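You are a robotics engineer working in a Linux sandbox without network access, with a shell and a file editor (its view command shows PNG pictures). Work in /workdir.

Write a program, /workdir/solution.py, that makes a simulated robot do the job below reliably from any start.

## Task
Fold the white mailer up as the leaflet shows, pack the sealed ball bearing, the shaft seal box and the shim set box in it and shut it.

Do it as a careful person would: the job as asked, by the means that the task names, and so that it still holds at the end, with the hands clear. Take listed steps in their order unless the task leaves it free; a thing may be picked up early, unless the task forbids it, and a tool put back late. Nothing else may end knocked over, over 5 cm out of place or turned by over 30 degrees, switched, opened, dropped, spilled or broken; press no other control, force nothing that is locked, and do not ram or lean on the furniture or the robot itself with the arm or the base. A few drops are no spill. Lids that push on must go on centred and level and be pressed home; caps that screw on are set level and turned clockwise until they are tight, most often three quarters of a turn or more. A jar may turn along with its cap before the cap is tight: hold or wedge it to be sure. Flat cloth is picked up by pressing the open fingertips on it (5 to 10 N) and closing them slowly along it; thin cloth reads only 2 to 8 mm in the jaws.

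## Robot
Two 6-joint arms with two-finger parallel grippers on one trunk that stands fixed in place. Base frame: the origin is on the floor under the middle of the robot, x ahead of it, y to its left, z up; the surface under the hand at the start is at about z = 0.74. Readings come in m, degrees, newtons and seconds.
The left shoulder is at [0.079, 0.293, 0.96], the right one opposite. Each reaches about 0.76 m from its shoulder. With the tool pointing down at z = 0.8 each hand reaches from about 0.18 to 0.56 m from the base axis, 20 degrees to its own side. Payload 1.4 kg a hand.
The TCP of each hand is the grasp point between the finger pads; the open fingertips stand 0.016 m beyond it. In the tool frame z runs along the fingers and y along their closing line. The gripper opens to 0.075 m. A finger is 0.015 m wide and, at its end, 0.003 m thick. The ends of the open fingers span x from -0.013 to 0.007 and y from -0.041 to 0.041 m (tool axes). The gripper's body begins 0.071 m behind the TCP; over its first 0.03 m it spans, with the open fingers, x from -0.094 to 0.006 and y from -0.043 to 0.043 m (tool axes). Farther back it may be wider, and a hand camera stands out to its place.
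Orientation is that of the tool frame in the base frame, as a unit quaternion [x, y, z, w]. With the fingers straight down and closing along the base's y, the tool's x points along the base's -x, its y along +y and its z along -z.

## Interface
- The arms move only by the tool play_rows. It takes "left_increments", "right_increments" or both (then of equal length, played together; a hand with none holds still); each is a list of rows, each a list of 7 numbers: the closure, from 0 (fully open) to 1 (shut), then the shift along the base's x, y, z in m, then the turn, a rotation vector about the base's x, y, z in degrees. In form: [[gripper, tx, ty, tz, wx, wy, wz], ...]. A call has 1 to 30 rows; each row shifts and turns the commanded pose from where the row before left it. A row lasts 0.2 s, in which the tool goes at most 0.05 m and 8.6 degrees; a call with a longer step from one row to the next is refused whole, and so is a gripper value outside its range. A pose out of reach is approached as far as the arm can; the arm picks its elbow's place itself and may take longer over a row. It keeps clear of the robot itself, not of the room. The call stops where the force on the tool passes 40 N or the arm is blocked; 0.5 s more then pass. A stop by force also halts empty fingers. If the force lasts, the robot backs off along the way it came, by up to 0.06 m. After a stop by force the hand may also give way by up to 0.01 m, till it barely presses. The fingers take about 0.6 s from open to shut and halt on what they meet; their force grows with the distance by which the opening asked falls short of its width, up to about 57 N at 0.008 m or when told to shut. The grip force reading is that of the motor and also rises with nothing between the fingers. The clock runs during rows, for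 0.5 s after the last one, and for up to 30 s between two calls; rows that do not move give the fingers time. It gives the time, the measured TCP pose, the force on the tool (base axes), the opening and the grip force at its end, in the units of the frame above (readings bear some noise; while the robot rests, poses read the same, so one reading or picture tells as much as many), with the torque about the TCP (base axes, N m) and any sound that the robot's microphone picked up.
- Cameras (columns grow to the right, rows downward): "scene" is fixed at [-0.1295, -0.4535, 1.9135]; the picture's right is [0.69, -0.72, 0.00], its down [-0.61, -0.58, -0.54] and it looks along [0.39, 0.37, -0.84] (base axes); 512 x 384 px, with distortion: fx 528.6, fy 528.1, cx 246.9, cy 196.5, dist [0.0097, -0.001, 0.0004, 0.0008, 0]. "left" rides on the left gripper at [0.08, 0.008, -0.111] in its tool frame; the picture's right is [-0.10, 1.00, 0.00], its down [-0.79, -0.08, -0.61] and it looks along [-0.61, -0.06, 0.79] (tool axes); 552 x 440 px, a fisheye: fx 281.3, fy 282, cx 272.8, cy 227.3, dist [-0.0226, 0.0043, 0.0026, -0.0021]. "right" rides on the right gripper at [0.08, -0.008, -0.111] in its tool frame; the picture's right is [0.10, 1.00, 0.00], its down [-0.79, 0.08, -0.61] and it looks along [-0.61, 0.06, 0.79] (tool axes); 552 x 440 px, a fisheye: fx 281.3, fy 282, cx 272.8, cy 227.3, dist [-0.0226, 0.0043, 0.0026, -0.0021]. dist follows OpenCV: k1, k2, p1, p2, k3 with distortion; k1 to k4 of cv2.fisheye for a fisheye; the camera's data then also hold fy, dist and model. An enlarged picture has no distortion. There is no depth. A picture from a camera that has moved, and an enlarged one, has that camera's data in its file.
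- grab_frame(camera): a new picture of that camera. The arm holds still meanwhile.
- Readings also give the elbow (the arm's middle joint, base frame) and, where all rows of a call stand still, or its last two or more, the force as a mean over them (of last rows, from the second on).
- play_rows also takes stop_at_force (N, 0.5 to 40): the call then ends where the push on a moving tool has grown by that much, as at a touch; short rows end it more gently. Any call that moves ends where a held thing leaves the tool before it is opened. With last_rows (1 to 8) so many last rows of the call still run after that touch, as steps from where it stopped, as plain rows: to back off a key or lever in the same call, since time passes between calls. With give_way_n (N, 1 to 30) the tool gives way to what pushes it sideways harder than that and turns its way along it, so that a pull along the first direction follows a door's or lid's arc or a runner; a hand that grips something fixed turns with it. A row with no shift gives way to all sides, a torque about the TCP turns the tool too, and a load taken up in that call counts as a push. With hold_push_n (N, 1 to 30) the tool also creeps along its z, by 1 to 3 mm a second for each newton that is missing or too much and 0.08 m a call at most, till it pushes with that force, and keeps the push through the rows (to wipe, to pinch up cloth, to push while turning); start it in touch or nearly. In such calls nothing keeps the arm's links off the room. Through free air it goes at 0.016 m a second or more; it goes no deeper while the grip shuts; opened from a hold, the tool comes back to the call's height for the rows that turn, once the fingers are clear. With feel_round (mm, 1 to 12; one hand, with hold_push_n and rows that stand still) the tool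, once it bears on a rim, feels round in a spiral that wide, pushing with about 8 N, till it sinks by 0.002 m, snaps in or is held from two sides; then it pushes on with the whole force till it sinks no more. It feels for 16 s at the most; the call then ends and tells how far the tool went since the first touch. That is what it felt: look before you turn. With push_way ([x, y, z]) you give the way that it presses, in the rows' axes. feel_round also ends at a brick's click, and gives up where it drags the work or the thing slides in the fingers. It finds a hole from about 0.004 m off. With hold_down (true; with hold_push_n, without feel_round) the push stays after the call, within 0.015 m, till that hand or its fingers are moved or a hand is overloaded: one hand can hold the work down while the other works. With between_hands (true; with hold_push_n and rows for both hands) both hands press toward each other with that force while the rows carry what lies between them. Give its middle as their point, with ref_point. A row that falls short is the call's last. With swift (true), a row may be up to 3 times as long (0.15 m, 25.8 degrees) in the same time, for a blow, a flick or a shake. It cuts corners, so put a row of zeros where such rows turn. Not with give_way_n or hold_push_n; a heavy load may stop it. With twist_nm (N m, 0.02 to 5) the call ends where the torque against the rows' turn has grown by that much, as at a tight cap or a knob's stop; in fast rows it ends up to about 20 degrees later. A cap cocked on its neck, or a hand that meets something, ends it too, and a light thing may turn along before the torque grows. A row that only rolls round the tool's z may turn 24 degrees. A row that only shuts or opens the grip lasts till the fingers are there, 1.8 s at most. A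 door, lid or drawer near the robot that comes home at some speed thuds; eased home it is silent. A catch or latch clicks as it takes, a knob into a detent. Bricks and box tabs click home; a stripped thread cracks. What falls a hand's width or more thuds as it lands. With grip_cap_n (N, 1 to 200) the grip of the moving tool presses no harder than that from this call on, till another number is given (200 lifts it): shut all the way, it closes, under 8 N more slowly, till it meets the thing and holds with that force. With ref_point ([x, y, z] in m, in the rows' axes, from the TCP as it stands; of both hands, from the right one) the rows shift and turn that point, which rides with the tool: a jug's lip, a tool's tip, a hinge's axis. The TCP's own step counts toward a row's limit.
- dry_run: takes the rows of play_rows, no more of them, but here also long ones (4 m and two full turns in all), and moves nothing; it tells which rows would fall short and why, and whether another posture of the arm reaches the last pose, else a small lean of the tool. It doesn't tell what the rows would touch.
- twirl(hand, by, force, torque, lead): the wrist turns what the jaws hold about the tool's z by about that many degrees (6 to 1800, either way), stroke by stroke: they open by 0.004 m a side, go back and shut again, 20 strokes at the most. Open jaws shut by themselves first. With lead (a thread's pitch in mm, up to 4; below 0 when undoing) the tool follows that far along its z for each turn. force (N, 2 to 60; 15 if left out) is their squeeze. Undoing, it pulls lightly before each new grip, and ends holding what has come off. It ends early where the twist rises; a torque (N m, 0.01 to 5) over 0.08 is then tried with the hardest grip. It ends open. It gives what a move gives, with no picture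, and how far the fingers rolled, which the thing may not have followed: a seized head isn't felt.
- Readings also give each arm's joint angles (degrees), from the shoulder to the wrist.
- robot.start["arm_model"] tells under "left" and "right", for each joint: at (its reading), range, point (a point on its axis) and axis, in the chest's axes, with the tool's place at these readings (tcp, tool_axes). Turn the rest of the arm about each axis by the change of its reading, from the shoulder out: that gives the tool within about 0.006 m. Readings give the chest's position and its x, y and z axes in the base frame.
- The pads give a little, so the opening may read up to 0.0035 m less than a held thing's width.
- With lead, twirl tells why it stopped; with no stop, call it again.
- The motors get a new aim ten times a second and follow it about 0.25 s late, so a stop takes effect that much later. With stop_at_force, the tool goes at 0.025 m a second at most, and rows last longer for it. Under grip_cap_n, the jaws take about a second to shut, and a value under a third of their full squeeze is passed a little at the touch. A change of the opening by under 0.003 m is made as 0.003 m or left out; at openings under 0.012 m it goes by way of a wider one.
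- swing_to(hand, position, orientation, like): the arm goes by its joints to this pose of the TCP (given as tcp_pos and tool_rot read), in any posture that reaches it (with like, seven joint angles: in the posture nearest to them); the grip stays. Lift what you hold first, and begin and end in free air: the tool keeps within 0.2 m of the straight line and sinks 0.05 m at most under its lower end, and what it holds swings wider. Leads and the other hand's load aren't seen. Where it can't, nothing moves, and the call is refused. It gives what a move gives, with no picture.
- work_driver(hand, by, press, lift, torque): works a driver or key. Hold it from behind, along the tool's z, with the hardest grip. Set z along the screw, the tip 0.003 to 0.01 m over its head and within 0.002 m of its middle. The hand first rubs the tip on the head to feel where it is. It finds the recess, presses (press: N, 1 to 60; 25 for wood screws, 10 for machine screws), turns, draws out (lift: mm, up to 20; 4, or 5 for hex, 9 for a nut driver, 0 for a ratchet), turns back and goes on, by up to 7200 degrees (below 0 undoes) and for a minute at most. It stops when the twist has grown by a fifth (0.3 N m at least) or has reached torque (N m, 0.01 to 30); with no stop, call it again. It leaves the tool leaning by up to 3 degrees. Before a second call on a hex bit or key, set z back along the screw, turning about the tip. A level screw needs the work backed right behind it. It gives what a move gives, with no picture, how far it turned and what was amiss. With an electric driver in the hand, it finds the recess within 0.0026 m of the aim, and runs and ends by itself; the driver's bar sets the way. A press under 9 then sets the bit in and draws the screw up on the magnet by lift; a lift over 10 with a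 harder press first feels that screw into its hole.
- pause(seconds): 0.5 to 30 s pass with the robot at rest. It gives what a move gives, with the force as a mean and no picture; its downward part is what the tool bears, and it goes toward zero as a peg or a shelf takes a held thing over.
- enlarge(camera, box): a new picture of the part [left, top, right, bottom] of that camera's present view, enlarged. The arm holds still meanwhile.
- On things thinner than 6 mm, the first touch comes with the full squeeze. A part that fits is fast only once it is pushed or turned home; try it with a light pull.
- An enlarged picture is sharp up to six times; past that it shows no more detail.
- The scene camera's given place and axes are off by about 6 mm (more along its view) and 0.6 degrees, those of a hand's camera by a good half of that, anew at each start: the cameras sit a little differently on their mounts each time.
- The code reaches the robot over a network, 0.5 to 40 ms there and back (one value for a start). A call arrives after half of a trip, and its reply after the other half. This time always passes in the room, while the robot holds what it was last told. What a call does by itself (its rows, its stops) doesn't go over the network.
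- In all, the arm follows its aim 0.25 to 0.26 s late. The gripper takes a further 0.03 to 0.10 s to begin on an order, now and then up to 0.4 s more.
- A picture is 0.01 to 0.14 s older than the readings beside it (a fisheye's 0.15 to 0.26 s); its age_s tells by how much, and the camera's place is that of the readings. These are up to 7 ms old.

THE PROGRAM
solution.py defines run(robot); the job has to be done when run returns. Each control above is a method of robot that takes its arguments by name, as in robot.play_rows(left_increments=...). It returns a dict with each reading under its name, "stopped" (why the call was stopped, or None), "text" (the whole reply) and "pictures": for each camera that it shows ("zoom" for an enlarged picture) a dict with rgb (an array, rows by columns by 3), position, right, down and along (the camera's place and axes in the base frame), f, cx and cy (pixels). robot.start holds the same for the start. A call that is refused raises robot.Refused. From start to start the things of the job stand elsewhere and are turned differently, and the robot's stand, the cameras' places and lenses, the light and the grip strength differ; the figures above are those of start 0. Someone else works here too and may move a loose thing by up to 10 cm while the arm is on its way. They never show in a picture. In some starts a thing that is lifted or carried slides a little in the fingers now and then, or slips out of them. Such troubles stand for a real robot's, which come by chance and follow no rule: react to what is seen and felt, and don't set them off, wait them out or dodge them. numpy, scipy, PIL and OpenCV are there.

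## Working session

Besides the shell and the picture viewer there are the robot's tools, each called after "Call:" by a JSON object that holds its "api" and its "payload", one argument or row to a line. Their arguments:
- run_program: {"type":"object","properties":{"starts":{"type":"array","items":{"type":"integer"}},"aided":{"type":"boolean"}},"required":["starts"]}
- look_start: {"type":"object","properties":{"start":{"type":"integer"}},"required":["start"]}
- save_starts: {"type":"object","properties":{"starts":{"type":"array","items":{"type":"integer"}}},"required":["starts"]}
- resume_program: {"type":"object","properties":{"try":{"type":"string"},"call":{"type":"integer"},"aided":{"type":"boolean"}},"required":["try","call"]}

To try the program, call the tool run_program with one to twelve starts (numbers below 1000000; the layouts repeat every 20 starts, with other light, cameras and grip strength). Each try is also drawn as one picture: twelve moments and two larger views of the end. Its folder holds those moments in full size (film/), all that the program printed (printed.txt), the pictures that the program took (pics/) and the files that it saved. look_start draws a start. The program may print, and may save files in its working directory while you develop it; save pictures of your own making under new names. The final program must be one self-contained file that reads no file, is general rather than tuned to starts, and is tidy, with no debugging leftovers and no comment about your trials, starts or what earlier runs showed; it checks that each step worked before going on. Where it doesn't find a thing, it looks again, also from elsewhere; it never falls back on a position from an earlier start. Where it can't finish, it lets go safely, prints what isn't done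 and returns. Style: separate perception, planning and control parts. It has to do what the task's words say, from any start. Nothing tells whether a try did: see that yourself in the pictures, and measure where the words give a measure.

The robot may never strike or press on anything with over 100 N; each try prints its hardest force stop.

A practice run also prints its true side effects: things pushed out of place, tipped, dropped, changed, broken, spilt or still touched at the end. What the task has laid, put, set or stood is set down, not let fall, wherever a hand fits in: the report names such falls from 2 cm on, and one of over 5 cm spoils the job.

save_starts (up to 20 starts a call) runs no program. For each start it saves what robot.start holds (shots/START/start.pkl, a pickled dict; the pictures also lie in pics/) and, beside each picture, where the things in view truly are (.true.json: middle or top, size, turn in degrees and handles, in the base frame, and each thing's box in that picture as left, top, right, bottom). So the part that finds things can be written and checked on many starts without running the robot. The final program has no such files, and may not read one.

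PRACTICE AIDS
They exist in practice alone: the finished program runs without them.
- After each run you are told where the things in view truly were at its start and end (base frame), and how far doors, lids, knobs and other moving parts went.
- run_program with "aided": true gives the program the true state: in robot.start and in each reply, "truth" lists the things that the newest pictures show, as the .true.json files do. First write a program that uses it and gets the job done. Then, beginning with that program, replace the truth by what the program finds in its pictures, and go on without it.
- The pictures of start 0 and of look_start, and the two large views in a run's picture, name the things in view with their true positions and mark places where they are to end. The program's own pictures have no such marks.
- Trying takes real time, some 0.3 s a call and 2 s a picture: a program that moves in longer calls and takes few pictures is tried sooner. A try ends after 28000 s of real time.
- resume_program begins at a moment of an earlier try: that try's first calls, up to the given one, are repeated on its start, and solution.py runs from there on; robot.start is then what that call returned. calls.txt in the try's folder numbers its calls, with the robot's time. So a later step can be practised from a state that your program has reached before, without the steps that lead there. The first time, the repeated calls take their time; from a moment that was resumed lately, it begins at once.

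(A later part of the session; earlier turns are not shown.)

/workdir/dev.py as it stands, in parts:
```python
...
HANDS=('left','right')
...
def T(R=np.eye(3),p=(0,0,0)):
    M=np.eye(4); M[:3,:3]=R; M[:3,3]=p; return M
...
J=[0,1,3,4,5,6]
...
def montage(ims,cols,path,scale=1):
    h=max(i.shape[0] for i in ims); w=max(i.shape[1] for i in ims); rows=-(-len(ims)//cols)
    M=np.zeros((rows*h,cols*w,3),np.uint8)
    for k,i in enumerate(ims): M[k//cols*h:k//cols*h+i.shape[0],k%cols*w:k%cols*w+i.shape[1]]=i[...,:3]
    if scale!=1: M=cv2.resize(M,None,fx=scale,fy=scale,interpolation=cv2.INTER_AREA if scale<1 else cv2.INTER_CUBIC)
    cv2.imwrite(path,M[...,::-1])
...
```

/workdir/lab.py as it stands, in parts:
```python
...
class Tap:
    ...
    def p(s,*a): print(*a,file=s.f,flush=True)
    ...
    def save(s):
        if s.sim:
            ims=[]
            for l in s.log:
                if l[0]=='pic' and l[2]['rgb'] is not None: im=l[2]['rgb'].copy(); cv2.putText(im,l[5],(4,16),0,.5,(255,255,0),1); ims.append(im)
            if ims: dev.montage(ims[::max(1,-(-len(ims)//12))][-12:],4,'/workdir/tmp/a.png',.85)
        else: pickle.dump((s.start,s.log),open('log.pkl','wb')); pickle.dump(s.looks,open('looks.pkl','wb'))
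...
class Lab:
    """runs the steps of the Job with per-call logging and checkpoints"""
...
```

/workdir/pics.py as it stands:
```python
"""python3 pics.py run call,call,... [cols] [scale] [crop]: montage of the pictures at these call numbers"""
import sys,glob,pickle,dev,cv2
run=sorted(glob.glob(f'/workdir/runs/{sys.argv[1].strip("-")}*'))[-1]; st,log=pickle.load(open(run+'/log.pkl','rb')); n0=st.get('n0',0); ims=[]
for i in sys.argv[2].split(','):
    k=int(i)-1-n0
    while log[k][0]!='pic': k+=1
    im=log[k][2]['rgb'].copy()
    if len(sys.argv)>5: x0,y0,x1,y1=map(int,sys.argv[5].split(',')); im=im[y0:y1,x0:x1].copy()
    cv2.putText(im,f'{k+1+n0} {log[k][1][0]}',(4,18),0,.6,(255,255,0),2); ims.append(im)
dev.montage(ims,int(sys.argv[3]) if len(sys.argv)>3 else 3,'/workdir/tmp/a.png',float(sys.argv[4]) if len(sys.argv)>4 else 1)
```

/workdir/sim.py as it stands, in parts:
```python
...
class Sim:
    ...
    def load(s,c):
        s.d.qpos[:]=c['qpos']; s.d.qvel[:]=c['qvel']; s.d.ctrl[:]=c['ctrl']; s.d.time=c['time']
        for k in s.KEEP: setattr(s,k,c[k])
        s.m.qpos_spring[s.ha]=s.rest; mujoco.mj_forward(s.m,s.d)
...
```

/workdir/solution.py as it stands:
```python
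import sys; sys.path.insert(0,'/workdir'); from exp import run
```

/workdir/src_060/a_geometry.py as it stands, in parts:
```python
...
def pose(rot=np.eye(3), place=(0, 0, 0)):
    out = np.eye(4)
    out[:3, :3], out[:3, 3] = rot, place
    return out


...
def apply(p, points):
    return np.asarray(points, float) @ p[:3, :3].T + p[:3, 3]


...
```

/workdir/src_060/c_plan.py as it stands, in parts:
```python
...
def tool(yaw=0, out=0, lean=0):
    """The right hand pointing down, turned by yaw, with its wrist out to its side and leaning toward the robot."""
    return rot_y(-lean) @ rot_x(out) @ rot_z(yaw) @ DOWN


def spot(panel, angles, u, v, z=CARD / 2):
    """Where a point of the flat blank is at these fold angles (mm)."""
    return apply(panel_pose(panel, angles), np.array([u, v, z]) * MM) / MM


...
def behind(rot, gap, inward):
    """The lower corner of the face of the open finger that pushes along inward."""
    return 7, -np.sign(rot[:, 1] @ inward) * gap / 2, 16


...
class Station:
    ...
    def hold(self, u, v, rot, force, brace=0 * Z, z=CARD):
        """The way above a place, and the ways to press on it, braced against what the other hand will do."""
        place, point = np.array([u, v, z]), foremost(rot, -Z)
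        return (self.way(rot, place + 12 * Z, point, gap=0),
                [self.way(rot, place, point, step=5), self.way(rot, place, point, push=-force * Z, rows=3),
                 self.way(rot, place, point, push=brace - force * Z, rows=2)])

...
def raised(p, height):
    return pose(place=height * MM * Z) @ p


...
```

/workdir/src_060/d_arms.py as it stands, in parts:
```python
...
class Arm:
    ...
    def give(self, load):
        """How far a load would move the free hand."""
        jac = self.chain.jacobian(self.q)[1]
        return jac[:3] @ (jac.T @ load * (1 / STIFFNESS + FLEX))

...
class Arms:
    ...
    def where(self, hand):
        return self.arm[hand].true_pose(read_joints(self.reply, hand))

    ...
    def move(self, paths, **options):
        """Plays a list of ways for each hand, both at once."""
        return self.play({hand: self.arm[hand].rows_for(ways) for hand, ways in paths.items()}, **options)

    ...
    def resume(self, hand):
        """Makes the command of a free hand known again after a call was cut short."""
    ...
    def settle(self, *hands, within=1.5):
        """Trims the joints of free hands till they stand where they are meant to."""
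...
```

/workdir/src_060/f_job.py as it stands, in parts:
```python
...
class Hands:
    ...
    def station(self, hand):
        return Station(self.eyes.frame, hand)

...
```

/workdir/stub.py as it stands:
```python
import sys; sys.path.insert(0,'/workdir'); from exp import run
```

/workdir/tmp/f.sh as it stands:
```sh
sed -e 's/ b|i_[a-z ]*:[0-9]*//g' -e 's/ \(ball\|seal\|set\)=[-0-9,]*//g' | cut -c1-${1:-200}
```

```bash
cd /workdir && cat > exp.py <<'E'
from lab import *
import traceback
def run(robot):
    L=Lab(robot); J=L.job; A=L.arms
    try:
        for h in HANDS: A.arm[h].lost=True; A.resume(h)
        st=J.station('right')
        def plan(out=10,lean=20,squeeze=6,u=190,gap=56):
            edge=lambda a: spot("right lid wing",{"right lid wing":a},u,-86.8-53.9,0)
            return st.pry(tool(0,out,lean),gap,edge,V,110,42,squeeze)
        J.hold("left",185,-60,tool(90,38,10),17,2.5*V,plan()[0],60)
        def test(name,rows=1,single=False,pic=False,shift=False,**k):
            L.tap.p('-- test',name); above,bear,rise,off=plan(**k)
            A.move({'right':[Way(raised(A.aim('right'),12),load=NO_LOAD),Way(raised(above.pose,12),gap=above.gap),above._replace(step=4),Way(rows=2)]}); A.settle('right')
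            A.move({'right':bear})
            if pic: L.tap.enlarge(camera='right',box=[140,170,420,390])
            if shift:
                d=pose(place=apply(A.where('right')-A.aim('right'),np.array(TIP)*MM)*[0,1,0]); rise=[w._replace(pose=d@w.pose) for w in rise]
                A.move({'right':[bear[-1]._replace(pose=d@bear[-1].pose)]})
            rise=[w._replace(rows=rows) for w in rise[:3]]
            for part in ([[w] for w in rise] if single else [rise]):
                A.move({'right':part})
                if pic: L.tap.enlarge(camera='right',box=[140,170,420,390])
            A.move({'right':[bear[-1],Way(pose(place=[0,-.012,.004])@bear[-1].pose,load=NO_LOAD,rows=3)]})
        test('base',single=True,pic=True)
        test('squeeze8',squeeze=8)
        test('out20',out=20)
        test('shift',shift=True)
        test('slow',rows=3)
        test('lean10',lean=10)
        test('u205',u=205)
        test('out3',out=3)
        test('base')
    except (Trouble,robot.Refused) as e: L.tap.p('== TROUBLE',e); print('TROUBLE',e)
    except Exception: L.tap.p('== ERROR',traceback.format_exc()); print('ERROR')
    finally: L.tap.save()
E
cp stub.py solution.py; python3 -m py_compile exp.py; sed -n 1,60p tmp/fuzz.py
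```

```text
"""runs the whole job on a kinematic mock with random mishaps, to catch plain errors. usage: fuzz.py first last rate [file]"""
import sys,glob,pickle,inspect,time,traceback
for _f in ([sys.argv[4]] if len(sys.argv)>4 else sorted(glob.glob('/workdir/src/[a-z]_*.py'))): exec(compile(open(_f).read(),_f,'exec'),globals())
import json
class Refused(Exception): pass
class Mock:
    Refused=Refused
    def __init__(s,k,rate):
        s.start=pickle.load(open(f'/workdir/shots/{k%20}/start.pkl','rb')); s.rng=np.random.default_rng(k); s.rate=rate; s.r={a:b for a,b in s.start.items() if a not in('pictures','truth')}; s.n=0; s.t=0
        s.cmd={h:read_pose(s.start,h) for h in HANDS}
    def bad(s,k=1): return s.rng.random()<s.rate*k
    def play_rows(s,left_increments=None,right_increments=None,grip_cap_n=None):
        st=[f.function for f in inspect.stack(0)]; s.n+=1; r=dict(s.r,stopped=None,text='',heard=None)
        for h,rows in zip(HANDS,(left_increments,right_increments)):
            if rows is None: continue
            a=np.array(rows); assert a.shape[1]==7 and 1<=len(a)<=30 and np.isfinite(a).all() and (np.linalg.norm(a[:,1:4],axis=1)<=.05).all() and (np.linalg.norm(a[:,4:],axis=1)<=8.6).all() and (a[:,0]>=0).all() and (a[:,0]<=1).all(),a
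            arm=s.arms.arm[h]; q=np.array(r[h+'_joint angles']); q[JOINTS]=np.degrees(arm.q)+(s.rng.normal(0,2,6) if s.bad(.1) else 0); P=arm.chain.forward(np.radians(q[JOINTS])); w=(1-a[-1,0])*75
            if w<1 and not s.bad():
                fr={f.function:f.frame.f_locals for f in inspect.stack(0)}
                w=next((f['part'].size[1]-1 for f in fr.values() if isinstance(f.get('part'),Part)),9.5 if 'turn_down' in fr else 2.2)
            r.update({h+'_joint angles':list(q),h+'_tcp_pos':list(P[:3,3]),h+'_tool_rot':list(Rotation.from_matrix(P[:3,:3]).as_quat()),h+'_gripper_width':w*MM}); n=len(rows)
        s.t+=.2*n+.5
        if 'stroke' in st and not s.bad(3): r['heard']='click, click'
        k=s.rng.integers(1,n+1)
        if s.bad(.1): r['stopped']=r['text']=f'stopped in row {k} (left hand): '+s.rng.choice(['the held thing left the tool','the force on the tool passed its limit'])
        elif s.bad(.1): r['text']=f"right hand out of reach, approached as far as the arm can: row {k} (row {k}: the arm would meet the other arm; short by {s.rng.choice([.003,.02])} m and 3.0 degrees)"
        s.r=r; return r
    def swing_to(s,**k):
        if s.bad(): raise Refused('no')
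        return dict(s.r,stopped=None,text='')
    def pause(s,seconds): assert .5<=seconds<=30; s.t+=seconds; return dict(s.r,stopped=None,text='')
RealEyes=Eyes; RealArms=Arms
class Arms(RealArms):
    def __init__(s,robot): super().__init__(robot); robot.arms=s
class Eyes(RealEyes):
    def __init__(s,arms):
        super().__init__(arms); s.m=arms.robot; s.T={}
        for f in glob.glob(f'/workdir/shots/{K%20}/pics/*.true.json'):
            d=json.load(open(f)); s.T.update({t['name']:t for t in (d if isinstance(d,list) else d['things'])})
        s.true={p:pose(rot_z(s.T[p.name]['yaw']),[*s.T[p.name]['centre'][:2],TABLE]) if p.name in s.T else pose(place=[.5,.3*SIGN[p.hand],TABLE]) for p in PARTS}
    def shoot(s,hand): return hand
    def view(s,shot): return shot
    def sight_blank(s,shot): t=s.T['white mailer']; s.frame=pose(rot_z(t['yaw']+90),[*t['centre'][:2],TABLE]); return np.eye(4)
    def learn(s,x): s.table=(GROUND[...,0]>170)&(GROUND[...,0]<660)&(GROUND[...,1]>-420); [s.sight(p,[]) for p in PARTS]; return not s.m.bad()
    def look(s,expect):
        if s.m.bad(): return False
        if not s.m.bad(2): s.angles={**s.angles,**expect}
        s.frame=s.frame@pose(rot_z(s.m.rng.normal(0,1)),[*s.m.rng.normal(0,.002,2),0]); return True
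    def sight(s,part,views):
        if s.m.bad(): return False
        if inspect.stack(0)[1].function=='make_room': s.true[part]=pose(place=[*s.arms.where(part.hand)[:2,3],TABLE])
        s.parts[part]=s.true[part]; return True
    def askew(s,part): return s.m.rng.normal(0,.002,3)*[1,1,0]
    def in_box(s,part): return not s.m.bad()
for K in range(int(sys.argv[1]),int(sys.argv[2])+1):
    m=Mock(K,float(sys.argv[3])); t=time.time()
    try: run(m)
    except Exception: print(traceback.format_exc()[-900:])
    print(K,m.n,'calls',round(m.t),'s',round(time.time()-t))
```

Call:
{"api": "resume_program", "payload": {
  "try": "060_start29",
  "call": 87,
  "aided": true
}}

```text
start 29: the program ran to its end; ended at 252 s after 61 calls; force stops 0; side effects: kit mailer lid is still touched; picture: runs/061_start29/film.png
truly, at the start (base frame, m): white mailer middle [0.321, 0.035, 0.741], turned -93.0 degrees; sealed ball bearing middle [0.525, 0.222, 0.75], turned -56.0 degrees; white mailer inside top [0.325, 0.035, 0.743], turned -93.0 degrees; shaft seal box middle [0.441, -0.243, 0.749], turned -121.0 degrees; shim set box middle [0.575, -0.214, 0.748], turned -51.0 degrees; white mailer left outer wall middle [0.328, 0.165, 0.741], turned to 0.0 degrees (shut 90.0, open 0.0); white mailer right inner wall middle [0.31, -0.163, 0.741], turned to 0.0 degrees (shut 90.0, open 0.0); white mailer left wall top middle [0.33, 0.2, 0.741], turned to 0.0 degrees (shut 90.0, open 0.0); white mailer left front ear middle [0.236, 0.163, 0.741], turned to -0.0 degrees (shut 90.0, open 0.0); white mailer right wall top middle [0.312, -0.129, 0.741], turned to 0.0 degrees (shut 90.0, open 0.0); white mailer front wall middle [0.228, 0.04, 0.741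], turned to 0.0 degrees (shut 90.0, open 0.0); white mailer left back ear middle [0.419, 0.153, 0.741], turned to 0.0 degrees (shut 90.0, open 0.0); white mailer right back ear middle [0.406, -0.092, 0.741], turned to 0.0 degrees (shut 90.0, open 0.0); white mailer back wall middle [0.414, 0.03, 0.741], turned to -0.0 degrees (shut 90.0, open 0.0); white mailer left inner wall middle [0.332, 0.234, 0.741], turned to 0.0 degrees (shut 90.0, open 0.0); white mailer right outer wall middle [0.314, -0.094, 0.741], turned to 0.0 degrees (shut 90.0, open 0.0)
truly, at the end (base frame, m): white mailer middle [0.328, 0.001, 0.742], turned -90.0 degrees; sealed ball bearing middle [0.525, 0.222, 0.75], turned -56.0 degrees; white mailer inside top [0.332, 0.001, 0.743], turned -90.0 degrees; shaft seal box middle [0.301, -0.266, 0.749], turned -88.0 degrees; shim set box middle [0.53, -0.244, 0.748], turned 2.0 degrees; white mailer right lid wing middle [0.514, -0.109, 0.741], turned to 0.0 degrees (shut 90.0, open 0.0); white mailer left lid wing middle [0.514, 0.112, 0.742], turned to 0.1 degrees (shut 90.0, open 0.0); white mailer lid middle [0.513, 0.001, 0.741], turned to 0.0 degrees (shut 90.0, open 0.0); white mailer right back ear middle [0.42, -0.121, 0.742], turned to 0.0 degrees (shut 90.0, open 0.0); white mailer left back ear middle [0.42, 0.124, 0.742], turned to 0.0 degrees (shut 90.0, open 0.0); white mailer back wall middle [0.422, 0.001, 0.741], turned to -0.0 degrees (shut 90.0, open 0.0); white mailer tuck flap middle [0.601, 0.002, 0.742], turned to 0.0 degrees (shut 90.0, open 0.0); white mailer right outer wall middle [0.328, -0.129, 0.742], turned to -0.0 degrees (shut 90.0, open 0.0); white mailer right wall top middle [0.329, -0.164, 0.742], turned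 to 0.1 degrees (shut 90.0, open 0.0); white mailer left outer wall middle [0.328, 0.131, 0.742], turned to 0.0 degrees (shut 90.0, open 0.0); white mailer right inner wall middle [0.329, -0.198, 0.742], turned to -0.0 degrees (shut 90.0, open 0.0)
truly, parts that move: white mailer left outer wall turns from 90 (shut) to 0 (open) degrees: 0 at the start, 0 to 0 on the way, 0 at the end; white mailer right inner wall turns from 90 (shut) to 0 (open) degrees: 0 at the start, 0 to 0 on the way, -0 at the end; white mailer left wall top turns from 90 (shut) to 0 (open) degrees: 0 at the start, 0 to 0 on the way, -0 at the end; white mailer left front ear turns from 90 (shut) to 0 (open) degrees: -0 at the start, -0 to -0 on the way, 0 at the end; white mailer right wall top turns from 90 (shut) to 0 (open) degrees: 0 at the start, 0 to 0.1 on the way, 0.1 at the end; white mailer front wall turns from 90 (shut) to 0 (open) degrees: 0 at the start, 0 to 0 on the way, 0 at the end; white mailer left back ear turns from 90 (shut) to 0 (open) degrees: 0 at the start, 0 to 0 on the way, 0 at the end; white mailer right back ear turns from 90 (shut) to 0 (open) degrees: 0 at the start, 0 to 0 on the way, 0 at the end
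```

```bash
cd /workdir && cat runs/061_start29/log.txt | sh tmp/f.sh 120; python3 - <<'E'
import pickle,dev
st,log=pickle.load(open('/workdir/runs/061_start29/log.pkl','rb'))
dev.montage([l[2]['rgb'] for l in log if l[0]=='pic'][:4],2,'/workdir/tmp/a.png',1)
E
```

```text
[90] travel l(186,57,19) e(-1,2,0) w0 r(194,-118,16) e(0,-0,1) w57 box=328,1,1,y0,t0
[92] hold l(186,51,10) e(-0,-4,3) w0 
-- test base
[93] test:14 r(192,-119,16) e(-2,-1,1) w57 
[95] test:15 r(193,-110,5) e(-1,3,-2) w57 
[97] test:22 r(193,-80,24) e(-1,33,13) w57 
[99] test:22 r(197,-78,31) e(3,35,17) w57 
[101] test:22 r(196,-73,35) e(2,39,17) w57 
[103] test:24 r(193,-123,9) e(-1,2,-3) w57 
-- test squeeze8
[104] test:14 r(194,-117,16) e(-0,1,1) w57 
[106] test:15 r(195,-67,24) e(1,46,16) w57 
[107] test:22 r(200,-56,42) e(7,56,24) w57 
[108] test:24 r(191,-124,9) e(-3,1,-2) w57 
-- test out20
[109] test:14 r(192,-121,20) e(-1,-1,0) w57 
[110] test:15 r(184,-87,22) e(-9,27,10) w57 
[111] test:22 r(192,-78,43) e(-0,36,20) w57 
[112] test:24 r(193,-126,15) e(1,0,-1) w57 
-- test shift
[113] test:14 r(194,-115,15) e(0,3,0) w57 
[115] test:15 r(194,-78,16) e(0,35,8) w57 
[116] test:19 r(195,-34,22) e(2,44,15) w57 
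[117] test:22 r(203,-31,39) e(9,47,21) w57 
[118] test:24 r(196,-126,11) e(2,-0,-0) w57 
-- test slow
[119] test:14 r(194,-118,14) e(0,0,-0) w57 
[120] test:15 r(189,-86,16) e(-5,27,9) w57 
[121] test:22 r(200,-72,38) e(6,40,20) w57 
[122] test:24 r(193,-126,10) e(-1,-1,-2) w57 
-- test lean10
[123] test:14 r(198,-119,13) e(2,-1,-1) w57 
[127] test:15 r(195,-79,14) e(0,34,7) w57 
[128] test:22 r(204,-72,35) e(9,40,18) w57 
[129] test:24 r(198,-126,8) e(3,-0,-3) w57 
-- test u205
[130] test:14 r(208,-115,15) e(-1,3,1) w57 
[132] test:15 r(200,-82,14) e(-9,31,6) w57 
[133] test:22 r(214,-71,37) e(5,41,19) w57 
[134] test:24 r(210,-125,11) e(1,0,-1) w57 
-- test out3
[135] test:14 r(195,-116,12) e(-0,2,0) w57 
[139] test:15 r(200,-75,12) e(4,38,8) w57 
[140] test:22 r(206,-67,32) e(11,45,17) w57 
[141] test:24 r(195,-122,7) e(0,3,-2) w57 
-- test base
[142] test:14 r(191,-119,10) e(-3,-0,-5) w57 
[146] test:15 r(196,-76,18) e(2,37,10) w57 
[147] test:22 r(204,-71,37) e(10,41,19) w57 
[148] test:24 r(195,-123,9) e(1,2,-3) w57 
```

View /workdir/tmp/a.png

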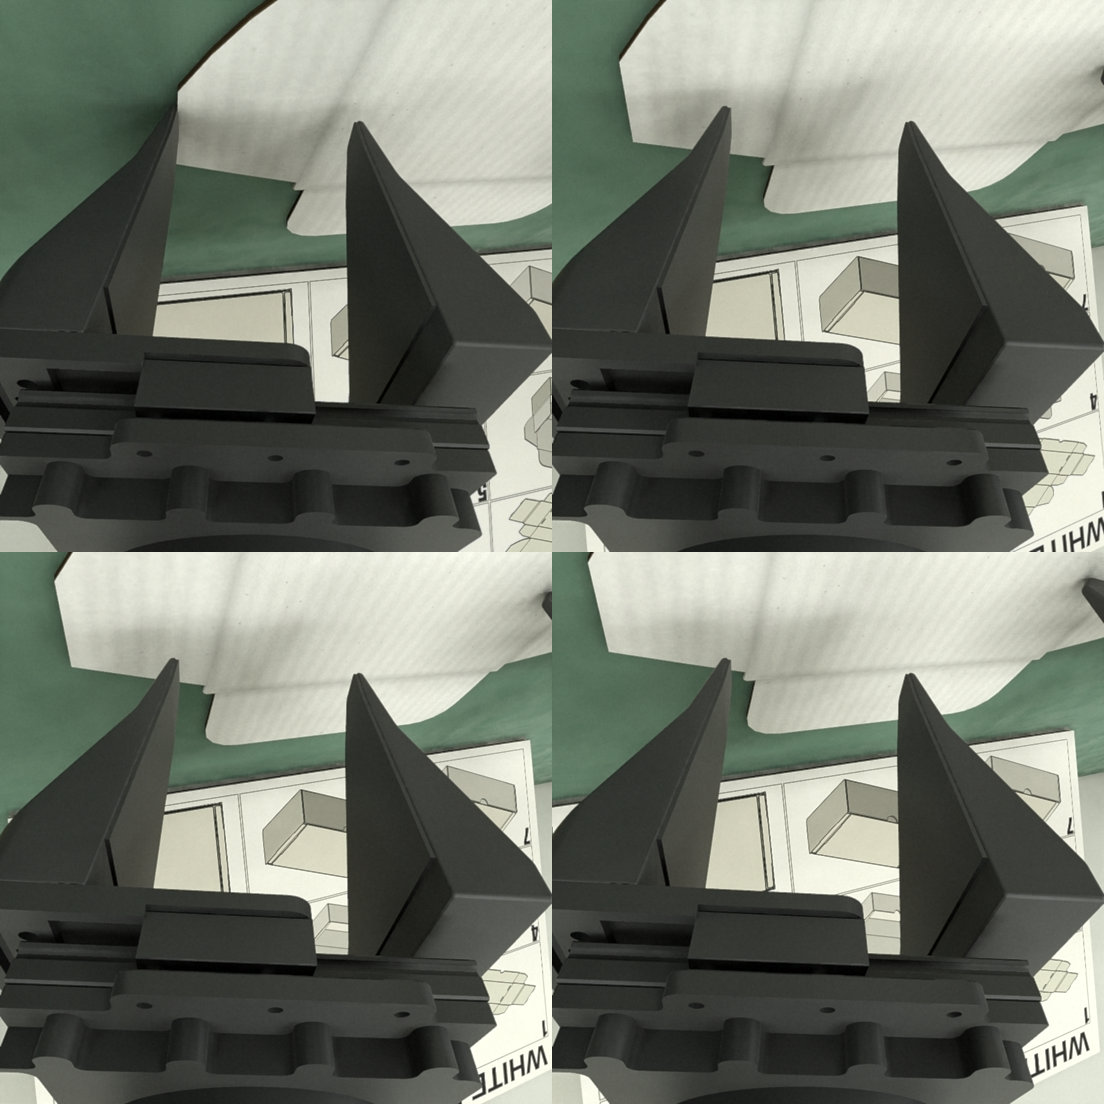

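```bash
cd /workdir && cat > exp.py <<'E'
from lab import *
import traceback
def run(robot):
    L=Lab(robot); J=L.job; A=L.arms
    try:
        for h in HANDS: A.arm[h].lost=True; A.resume(h)
        st=J.station('right')
        def edge(a,u=190): return spot("right lid wing",{"right lid wing":a},u,-86.8-53.9,0)
        def plan(out=10,lean=20,squeeze=6,gap=56): return st.pry(tool(0,out,lean),gap,edge,V,110,42,squeeze)
        J.hold("left",185,-60,tool(90,38,10),17,2.5*V,plan()[0],60)
        def test(name,dz=0,force=7,**k):
            L.tap.p('-- test',name,dz); above,bear,rise,off=plan(**k)
            A.move({'right':[Way(raised(A.aim('right'),12),load=NO_LOAD),Way(raised(above.pose,12),gap=above.gap),above._replace(step=4),Way(rows=2)]}); A.settle('right')
            rot=tool(0,k.get('out',10),20); point=behind(rot,56,V); flat=edge(0)*[1,1,0]-5*V
            A.move({'right':[st.way(rot,flat,point,step=4),st.way(rot,flat,point,push=-force*Z,rows=3),Way(rows=2)]})
            h=apply(A.where('right')-A.aim('right'),np.array(point)*MM)[2]/MM; L.tap.p(f'   height {h:.1f}')
            bear,rise=([w._replace(pose=raised(w.pose,h+dz)) for w in p] for p in (bear,rise))
            bear[0]=bear[0]._replace(load=NO_LOAD)
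            A.move({'right':bear})
            A.move({'right':rise[:3]})
            A.move({'right':[bear[-1],Way(pose(place=[0,-.012,.004])@bear[-1].pose,load=NO_LOAD,rows=3)]})
        test('touch',0); test('touch',-1); test('touch',1); test('touch',-2); test('touch',0,4); test('touch',-1,10); test('out20',-1,out=20);test('touch',2); test('touch',-3)
    except (Trouble,robot.Refused) as e: L.tap.p('== TROUBLE',e); print('TROUBLE',e)
    except Exception: L.tap.p('== ERROR',traceback.format_exc()); print('ERROR')
    finally: L.tap.save()
E
python3 -m py_compile exp.py
```

```text
(no output)
```

Call:
{"api": "resume_program", "payload": {
  "try": "060_start29",
  "call": 87,
  "aided": true
}}

```text
start 29: the program ran to its end; ended at 269 s after 69 calls; force stops 0; side effects: kit mailer lid is still touched; picture: runs/062_start29/film.png
truly, at the start (base frame, m): white mailer middle [0.321, 0.035, 0.741], turned -93.0 degrees; sealed ball bearing middle [0.525, 0.222, 0.75], turned -56.0 degrees; white mailer inside top [0.325, 0.035, 0.743], turned -93.0 degrees; shaft seal box middle [0.441, -0.243, 0.749], turned -121.0 degrees; shim set box middle [0.575, -0.214, 0.748], turned -51.0 degrees; white mailer left outer wall middle [0.328, 0.165, 0.741], turned to 0.0 degrees (shut 90.0, open 0.0); white mailer right inner wall middle [0.31, -0.163, 0.741], turned to 0.0 degrees (shut 90.0, open 0.0); white mailer left wall top middle [0.33, 0.2, 0.741], turned to 0.0 degrees (shut 90.0, open 0.0); white mailer left front ear middle [0.236, 0.163, 0.741], turned to -0.0 degrees (shut 90.0, open 0.0); white mailer right wall top middle [0.312, -0.129, 0.741], turned to 0.0 degrees (shut 90.0, open 0.0); white mailer front wall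 middle [0.228, 0.04, 0.741], turned to 0.0 degrees (shut 90.0, open 0.0); white mailer left back ear middle [0.419, 0.153, 0.741], turned to 0.0 degrees (shut 90.0, open 0.0); white mailer right back ear middle [0.406, -0.092, 0.741], turned to 0.0 degrees (shut 90.0, open 0.0); white mailer back wall middle [0.414, 0.03, 0.741], turned to -0.0 degrees (shut 90.0, open 0.0); white mailer left inner wall middle [0.332, 0.234, 0.741], turned to 0.0 degrees (shut 90.0, open 0.0); white mailer right outer wall middle [0.314, -0.094, 0.741], turned to 0.0 degrees (shut 90.0, open 0.0)
truly, at the end (base frame, m): white mailer middle [0.328, 0.001, 0.742], turned -90.0 degrees; sealed ball bearing middle [0.525, 0.222, 0.75], turned -56.0 degrees; white mailer inside top [0.332, 0.001, 0.743], turned -90.0 degrees; shaft seal box middle [0.301, -0.266, 0.749], turned -88.0 degrees; shim set box middle [0.53, -0.244, 0.748], turned 2.0 degrees; white mailer right lid wing middle [0.514, -0.109, 0.741], turned to -0.0 degrees (shut 90.0, open 0.0); white mailer left lid wing middle [0.514, 0.112, 0.742], turned to 0.1 degrees (shut 90.0, open 0.0); white mailer lid middle [0.513, 0.001, 0.741], turned to 0.0 degrees (shut 90.0, open 0.0); white mailer right back ear middle [0.42, -0.121, 0.742], turned to 0.0 degrees (shut 90.0, open 0.0); white mailer left back ear middle [0.42, 0.124, 0.742], turned to 0.0 degrees (shut 90.0, open 0.0); white mailer back wall middle [0.422, 0.001, 0.741], turned to -0.0 degrees (shut 90.0, open 0.0); white mailer tuck flap middle [0.601, 0.001, 0.742], turned to 0.0 degrees (shut 90.0, open 0.0); white mailer right outer wall middle [0.328, -0.129, 0.742], turned to -0.0 degrees (shut 90.0, open 0.0); white mailer right wall top middle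 [0.328, -0.164, 0.742], turned to 0.1 degrees (shut 90.0, open 0.0); white mailer left outer wall middle [0.328, 0.131, 0.742], turned to 0.0 degrees (shut 90.0, open 0.0); white mailer right inner wall middle [0.328, -0.198, 0.742], turned to -0.0 degrees (shut 90.0, open 0.0)
truly, parts that move: white mailer left outer wall turns from 90 (shut) to 0 (open) degrees: 0 at the start, 0 to 0 on the way, 0 at the end; white mailer right inner wall turns from 90 (shut) to 0 (open) degrees: 0 at the start, 0 to 0 on the way, -0 at the end; white mailer left wall top turns from 90 (shut) to 0 (open) degrees: 0 at the start, 0 to 0 on the way, -0 at the end; white mailer left front ear turns from 90 (shut) to 0 (open) degrees: -0 at the start, -0 to -0 on the way, 0 at the end; white mailer right wall top turns from 90 (shut) to 0 (open) degrees: 0 at the start, 0 to 0.1 on the way, 0.1 at the end; white mailer front wall turns from 90 (shut) to 0 (open) degrees: 0 at the start, 0 to 0 on the way, 0 at the end; white mailer left back ear turns from 90 (shut) to 0 (open) degrees: 0 at the start, 0 to 0 on the way, 0 at the end; white mailer right back ear turns from 90 (shut) to 0 (open) degrees: 0 at the start, 0 to 0 on the way, 0 at the end
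```

```bash
cd /workdir && cat runs/062_start29/log.txt | grep -v "test:1[34] " | sh tmp/f.sh 120
```

```text
[90] travel l(186,57,19) e(-1,2,0) w0 r(193,-119,15) e(-1,-0,1) w57 box=328,1,1,y0,t0
[92] hold l(187,52,10) e(0,-3,3) w0 
-- test touch 0
[96] test:15 r(191,-120,2) e(-3,-1,-5) w57 
   height -4.7
[97] test:19 r(197,-110,4) e(3,3,1) w57 
[98] test:20 r(193,-74,30) e(-1,38,16) w57 
[99] test:21 r(193,-122,4) e(-1,3,-2) w57 
-- test touch -1
[102] test:15 r(188,-121,2) e(-6,-3,-4) w57 
   height -4.3
[103] test:19 r(196,-110,3) e(2,3,1) w57 
[104] test:20 r(196,-72,32) e(2,40,19) w57 
[105] test:21 r(193,-124,3) e(-1,2,-3) w57 
-- test touch 1
[109] test:15 r(193,-119,2) e(-1,-1,-4) w57 
   height -4.1
[110] test:19 r(195,-78,14) e(1,35,9) w57 
[111] test:20 r(203,-70,34) e(9,42,18) w57 
[112] test:21 r(193,-127,5) e(-1,-2,-3) w57 
-- test touch -2
[117] test:15 r(188,-119,2) e(-6,-1,-5) w57 
   height -4.6
[118] test:19 r(200,-110,3) e(6,3,2) w57 
[119] test:20 r(195,-71,32) e(1,41,21) w57 
[120] test:21 r(196,-123,6) e(2,3,1) w57 
-- test touch 0
[123] test:15 r(190,-119,2) e(-4,-1,-4) w57 
   height -4.2
[124] test:19 r(195,-110,3) e(1,3,0) w57 
[125] test:20 r(198,-70,35) e(4,42,21) w57 
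[126] test:21 r(195,-123,6) e(1,2,-2) w57 
-- test touch -1
[129] test:15 r(192,-120,3) e(-2,-2,-4) w57 
   height -4.0
[130] test:19 r(195,-110,3) e(1,3,1) w57 
[131] test:20 r(196,-71,32) e(2,42,19) w57 
[132] test:21 r(194,-122,5) e(-0,4,-1) w57 
-- test out20 -1
[137] test:15 r(191,-119,8) e(-1,0,-3) w56 
   height -2.8
[138] test:19 r(195,-111,9) e(2,4,1) w57 
[139] test:20 r(192,-77,39) e(0,36,20) w57 
[140] test:21 r(192,-125,10) e(-0,1,-2) w57 
-- test touch 2
[145] test:15 r(193,-118,3) e(-1,0,-4) w57 
   height -3.7
[146] test:19 r(193,-110,4) e(-1,3,-2) w57 
[147] test:20 r(197,-73,35) e(3,39,18) w57 
[148] test:21 r(193,-125,7) e(-1,1,-3) w57 
-- test touch -3
[153] test:15 r(190,-118,3) e(-4,0,-4) w57 
   height -3.9
[154] test:19 r(198,-111,4) e(4,3,3) w57 
[155] test:20 r(195,-70,31) e(2,42,20) w57 
[156] test:21 r(195,-123,4) e(1,3,-1) w57 
```

```bash
cd /workdir && cat > exp.py <<'E'
from lab import *
import traceback
def run(robot):
    L=Lab(robot); J=L.job; A=L.arms
    try:
        for h in HANDS: A.arm[h].lost=True; A.resume(h)
        st=J.station('right')
        def plan(out=10,lean=20,squeeze=6,gap=56,top=42,u=190,yaw=0): return st.pry(tool(yaw,out,lean),gap,lambda a: spot("right lid wing",{"right lid wing":a},u,-86.8-53.9,0),V,110,top,squeeze)
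        J.hold("left",185,-60,tool(90,38,10),17,2.5*V,plan()[0],60)
        def test(name,h=-5,fine=False,**k):
            L.tap.p('-- test',name,h,k); above,bear,rise,off=plan(**k,top=12 if fine else 42)
            A.move({'right':[Way(raised(A.aim('right'),12),load=NO_LOAD),Way(raised(above.pose,12),gap=above.gap),above._replace(step=4),Way(rows=2)]}); A.settle('right')
            bear,rise=([w._replace(pose=raised(w.pose,h)) for w in p] for p in (bear,rise))
            A.move({'right':bear}); L.tap.p('   give',A.arm['right'].give(A.arm['right'].load)/MM,'force',A.reply['right_wrist_force'])
            if fine:
                for w in rise:
                    A.move({'right':[w._replace(rows=2)]}); T=L.tap.truth; L.tap.p(f"      wing {T['right lid wing']['now']:.1f} tilt {T['white mailer']['tilt']:.1f}",'force',A.reply['right_wrist_force'])
                    if np.linalg.norm((A.where('right')-A.aim('right'))[:3,3])>.015: break
            else: A.move({'right':rise[:3]})
            A.move({'right':[bear[-1],Way(pose(place=[0,-.012,.004])@bear[-1].pose,load=NO_LOAD,rows=3)]})
        test('fine',fine=True); test('sq',squeeze=8); test('sq',squeeze=10); test('lean',lean=8); test('u',u=208); test('fine',fine=True,squeeze=8,out=18,h=-4)
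    except (Trouble,robot.Refused) as e: L.tap.p('== TROUBLE',e); print('TROUBLE',e)
    except Exception: L.tap.p('== ERROR',traceback.format_exc()); print('ERROR')
    finally: L.tap.save()
E
python3 -m py_compile exp.py
```

```text
(no output)
```

Call:
{"api": "resume_program", "payload": {
  "try": "060_start29",
  "call": 87,
  "aided": true
}}

```text
start 29: the program ran to its end; ended at 226 s after 48 calls; force stops 0; side effects: kit mailer lid is still touched; picture: runs/063_start29/film.png
truly, at the start (base frame, m): white mailer middle [0.321, 0.035, 0.741], turned -93.0 degrees; sealed ball bearing middle [0.525, 0.222, 0.75], turned -56.0 degrees; white mailer inside top [0.325, 0.035, 0.743], turned -93.0 degrees; shaft seal box middle [0.441, -0.243, 0.749], turned -121.0 degrees; shim set box middle [0.575, -0.214, 0.748], turned -51.0 degrees; white mailer left outer wall middle [0.328, 0.165, 0.741], turned to 0.0 degrees (shut 90.0, open 0.0); white mailer right inner wall middle [0.31, -0.163, 0.741], turned to 0.0 degrees (shut 90.0, open 0.0); white mailer left wall top middle [0.33, 0.2, 0.741], turned to 0.0 degrees (shut 90.0, open 0.0); white mailer left front ear middle [0.236, 0.163, 0.741], turned to -0.0 degrees (shut 90.0, open 0.0); white mailer right wall top middle [0.312, -0.129, 0.741], turned to 0.0 degrees (shut 90.0, open 0.0); white mailer front wall middle [0.228, 0.04, 0.741], turned to 0.0 degrees (shut 90.0, open 0.0); white mailer left back ear middle [0.419, 0.153, 0.741], turned to 0.0 degrees (shut 90.0, open 0.0); white mailer right back ear middle [0.406, -0.092, 0.741], turned to 0.0 degrees (shut 90.0, open 0.0); white mailer back wall middle [0.414, 0.03, 0.741], turned to -0.0 degrees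 (shut 90.0, open 0.0); white mailer left inner wall middle [0.332, 0.234, 0.741], turned to 0.0 degrees (shut 90.0, open 0.0); white mailer right outer wall middle [0.314, -0.094, 0.741], turned to 0.0 degrees (shut 90.0, open 0.0)
truly, at the end (base frame, m): white mailer middle [0.328, 0.001, 0.742], turned -90.0 degrees; sealed ball bearing middle [0.525, 0.222, 0.75], turned -56.0 degrees; white mailer inside top [0.332, 0.001, 0.743], turned -90.0 degrees; shaft seal box middle [0.301, -0.266, 0.749], turned -88.0 degrees; shim set box middle [0.53, -0.244, 0.748], turned 2.0 degrees; white mailer right lid wing middle [0.514, -0.109, 0.741], turned to 0.0 degrees (shut 90.0, open 0.0); white mailer left lid wing middle [0.514, 0.112, 0.742], turned to 0.1 degrees (shut 90.0, open 0.0); white mailer lid middle [0.513, 0.001, 0.741], turned to 0.0 degrees (shut 90.0, open 0.0); white mailer right back ear middle [0.42, -0.121, 0.742], turned to 0.0 degrees (shut 90.0, open 0.0); white mailer left back ear middle [0.42, 0.124, 0.742], turned to 0.0 degrees (shut 90.0, open 0.0); white mailer back wall middle [0.422, 0.001, 0.742], turned to -0.0 degrees (shut 90.0, open 0.0); white mailer tuck flap middle [0.601, 0.002, 0.742], turned to 0.0 degrees (shut 90.0, open 0.0); white mailer right outer wall middle [0.329, -0.129, 0.742], turned to -0.0 degrees (shut 90.0, open 0.0); white mailer right wall top middle [0.329, -0.164, 0.742], turned to 0.1 degrees (shut 90.0, open 0.0); white mailer left outer wall middle [0.328, 0.131, 0.742], turned to 0.0 degrees (shut 90.0, open 0.0); white mailer right inner wall middle [0.329, -0.198, 0.742], turned to -0.0 degrees (shut 90.0, open 0.0)
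truly, parts that move: white mailer left outer wall turns from 90 (shut) to 0 (open) degrees: 0 at the start, 0 to 0 on the way, 0 at the end; white mailer right inner wall turns from 90 (shut) to 0 (open) degrees: 0 at the start, 0 to 0 on the way, -0 at the end; white mailer left wall top turns from 90 (shut) to 0 (open) degrees: 0 at the start, 0 to 0 on the way, -0 at the end; white mailer left front ear turns from 90 (shut) to 0 (open) degrees: -0 at the start, -0 to -0 on the way, 0 at the end; white mailer right wall top turns from 90 (shut) to 0 (open) degrees: 0 at the start, 0 to 0.1 on the way, 0.1 at the end; white mailer front wall turns from 90 (shut) to 0 (open) degrees: 0 at the start, 0 to 0 on the way, 0 at the end; white mailer left back ear turns from 90 (shut) to 0 (open) degrees: 0 at the start, 0 to 0 on the way, 0 at the end; white mailer right back ear turns from 90 (shut) to 0 (open) degrees: 0 at the start, 0 to 0 on the way, 0 at the end
```

```bash
cd /workdir && cat runs/063_start29/log.txt | grep -v "test:1[2] " | sh tmp/f.sh 120
```

```text
[90] travel l(186,57,19) e(-1,2,0) w0 r(193,-119,15) e(-1,-0,1) w57 box=328,1,1,y0,t0
[92] hold l(187,52,10) e(0,-3,3) w0 
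-- test fine -5 {}
[97] test:14 r(197,-110,4) e(3,3,1) w57 
   give [ 4. 44. 12.] force [1.3, -4.2, -0.3]
[98] test:17 r(197,-110,4) e(3,3,1) w57 
      wing 0.0 tilt 0.0 force [1.0, -5.0, -1.4]
[99] test:17 r(196,-110,5) e(2,3,1) w57 
      wing 0.0 tilt 0.0 force [1.2, -5.3, -0.5]
[100] test:17 r(196,-109,7) e(2,4,2) w57 
      wing -0.0 tilt 0.0 force [-0.5, -4.5, 2.7]
[101] test:17 r(193,-78,21) e(-1,35,15) w57 
      wing -0.0 tilt 0.0 force [0.4, -0.2, -1.4]
[102] test:20 r(192,-126,6) e(-2,-0,-1) w57 
-- test sq -5 {'squeeze': 8}
[107] test:14 r(196,-111,4) e(2,2,1) w57 
   give [ 5. 58. 17.] force [0.7, -6.5, -1.0]
[108] test:19 r(195,-56,39) e(1,56,26) w57 
[109] test:20 r(195,-124,5) e(1,1,-2) w57 
-- test sq -5 {'squeeze': 10}
[114] test:14 r(196,-112,4) e(2,2,1) w58 
   give [ 6. 73. 21.] force [0.7, -8.8, -1.0]
[115] test:19 r(191,-42,41) e(-3,70,27) w57 
[116] test:20 r(192,-123,4) e(-2,2,-3) w57 
-- test lean -5 {'lean': 8}
[121] test:14 r(196,-110,3) e(0,4,1) w57 
   give [ 3. 43. 10.] force [2.0, -4.6, -1.0]
[122] test:19 r(192,-72,27) e(-3,40,15) w57 
[123] test:20 r(195,-122,4) e(-0,3,-2) w57 
-- test u -5 {'u': 208}
[128] test:14 r(213,-110,4) e(1,3,1) w57 
   give [ 3. 45. 12.] force [0.8, -5.4, 0.4]
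[129] test:19 r(212,-69,32) e(0,43,19) w57 
[130] test:20 r(214,-122,8) e(2,3,2) w57 
-- test fine -4 {'squeeze': 8, 'out': 18}
[133] test:14 r(190,-70,23) e(-3,44,15) w57 
   give [ 1. 54. 19.] force [1.5, 0.2, -1.6]
[134] test:17 r(191,-70,26) e(-2,45,19) w57 
      wing 0.0 tilt 0.0 force [0.0, -0.1, -1.4]
[135] test:20 r(191,-128,8) e(-2,-2,-3) w57 
```

```bash
cd /workdir && awk '/== find the blank/{f=1} /== lay it out/{f=0} f' runs/060_start29/log.txt | cut -c1-150 | grep -v "travel\|close_in" | head -40; python3 pics.py 060_start29 107,108 2 1.1
```

```text
== find the blank: call 25 t=39 box=321,35,0,y-3,t0
-- lay it out
[38] pick:146 r(267,-230,6) e(1,1,0) w39 
[39] carry:155 r(268,-230,31) e(2,1,-3) w39 
[40] carry:155 r(215,-267,27) e(-5,-0,-7) w39 
  ASKEW[43] yellow 0.87 [ 0. -2.  0.]
[44] carry:155 r(220,-264,8) e(1,0,1) w39 
[45] put:164 r(225,-265,66) e(5,1,5) w50 
  SIGHT[46] make_room yellow 0.91 [ 527. -247.] 2 truth [ 530. -244.  748.] 2.0
[57] pick:146 r(131,-271,4) e(-2,-0,-2) w49 
[58] carry:155 r(134,-271,33) e(1,0,-1) w49 
[59] carry:155 r(-4,-298,31) e(-6,1,-3) w49 
  ASKEW[61] purple 0.86 [ 3. -2.  0.]
[62] carry:155 r(-6,-298,6) e(-5,-0,-1) w49 
[63] put:164 r(3,-299,61) e(2,-0,-0) w60 
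  SIGHT[64] make_room purple 0.90 [ 298. -267.] -90 truth [ 301. -266.  749.] -88.0
  LOOK[67] True m574 q0.70 at 320,34,y-3 off -1,-1,y-0.4  0.7s
[71] drag:244 l(92,122,3) e(-3,0,1) w0 r(41,-143,-3) e(-4,-3,-5) w0 box=321,35,1,y-3,t0
[72] drag:245 l(93,90,4) e(-1,-3,1) w0 r(64,-178,-2) e(3,-8,-4) w0 box=326,11,1,y-1,t0
  LOOK[76] True m641 q0.77 at 324,10,y-2 off -2,-2,y-0.5  0.7s
[81] drag:244 l(91,123,4) e(-4,1,1) w0 r(41,-142,-3) e(-4,-2,-5) w1 
[82] drag:245 l(90,112,4) e(-3,-3,1) w0 r(52,-158,-3) e(2,-9,-5) w1 box=328,2,1,y0,t0
  LOOK[86] True m658 q0.81 at 326,0,y-0 off -2,-1,y-0.2  0.8s
```

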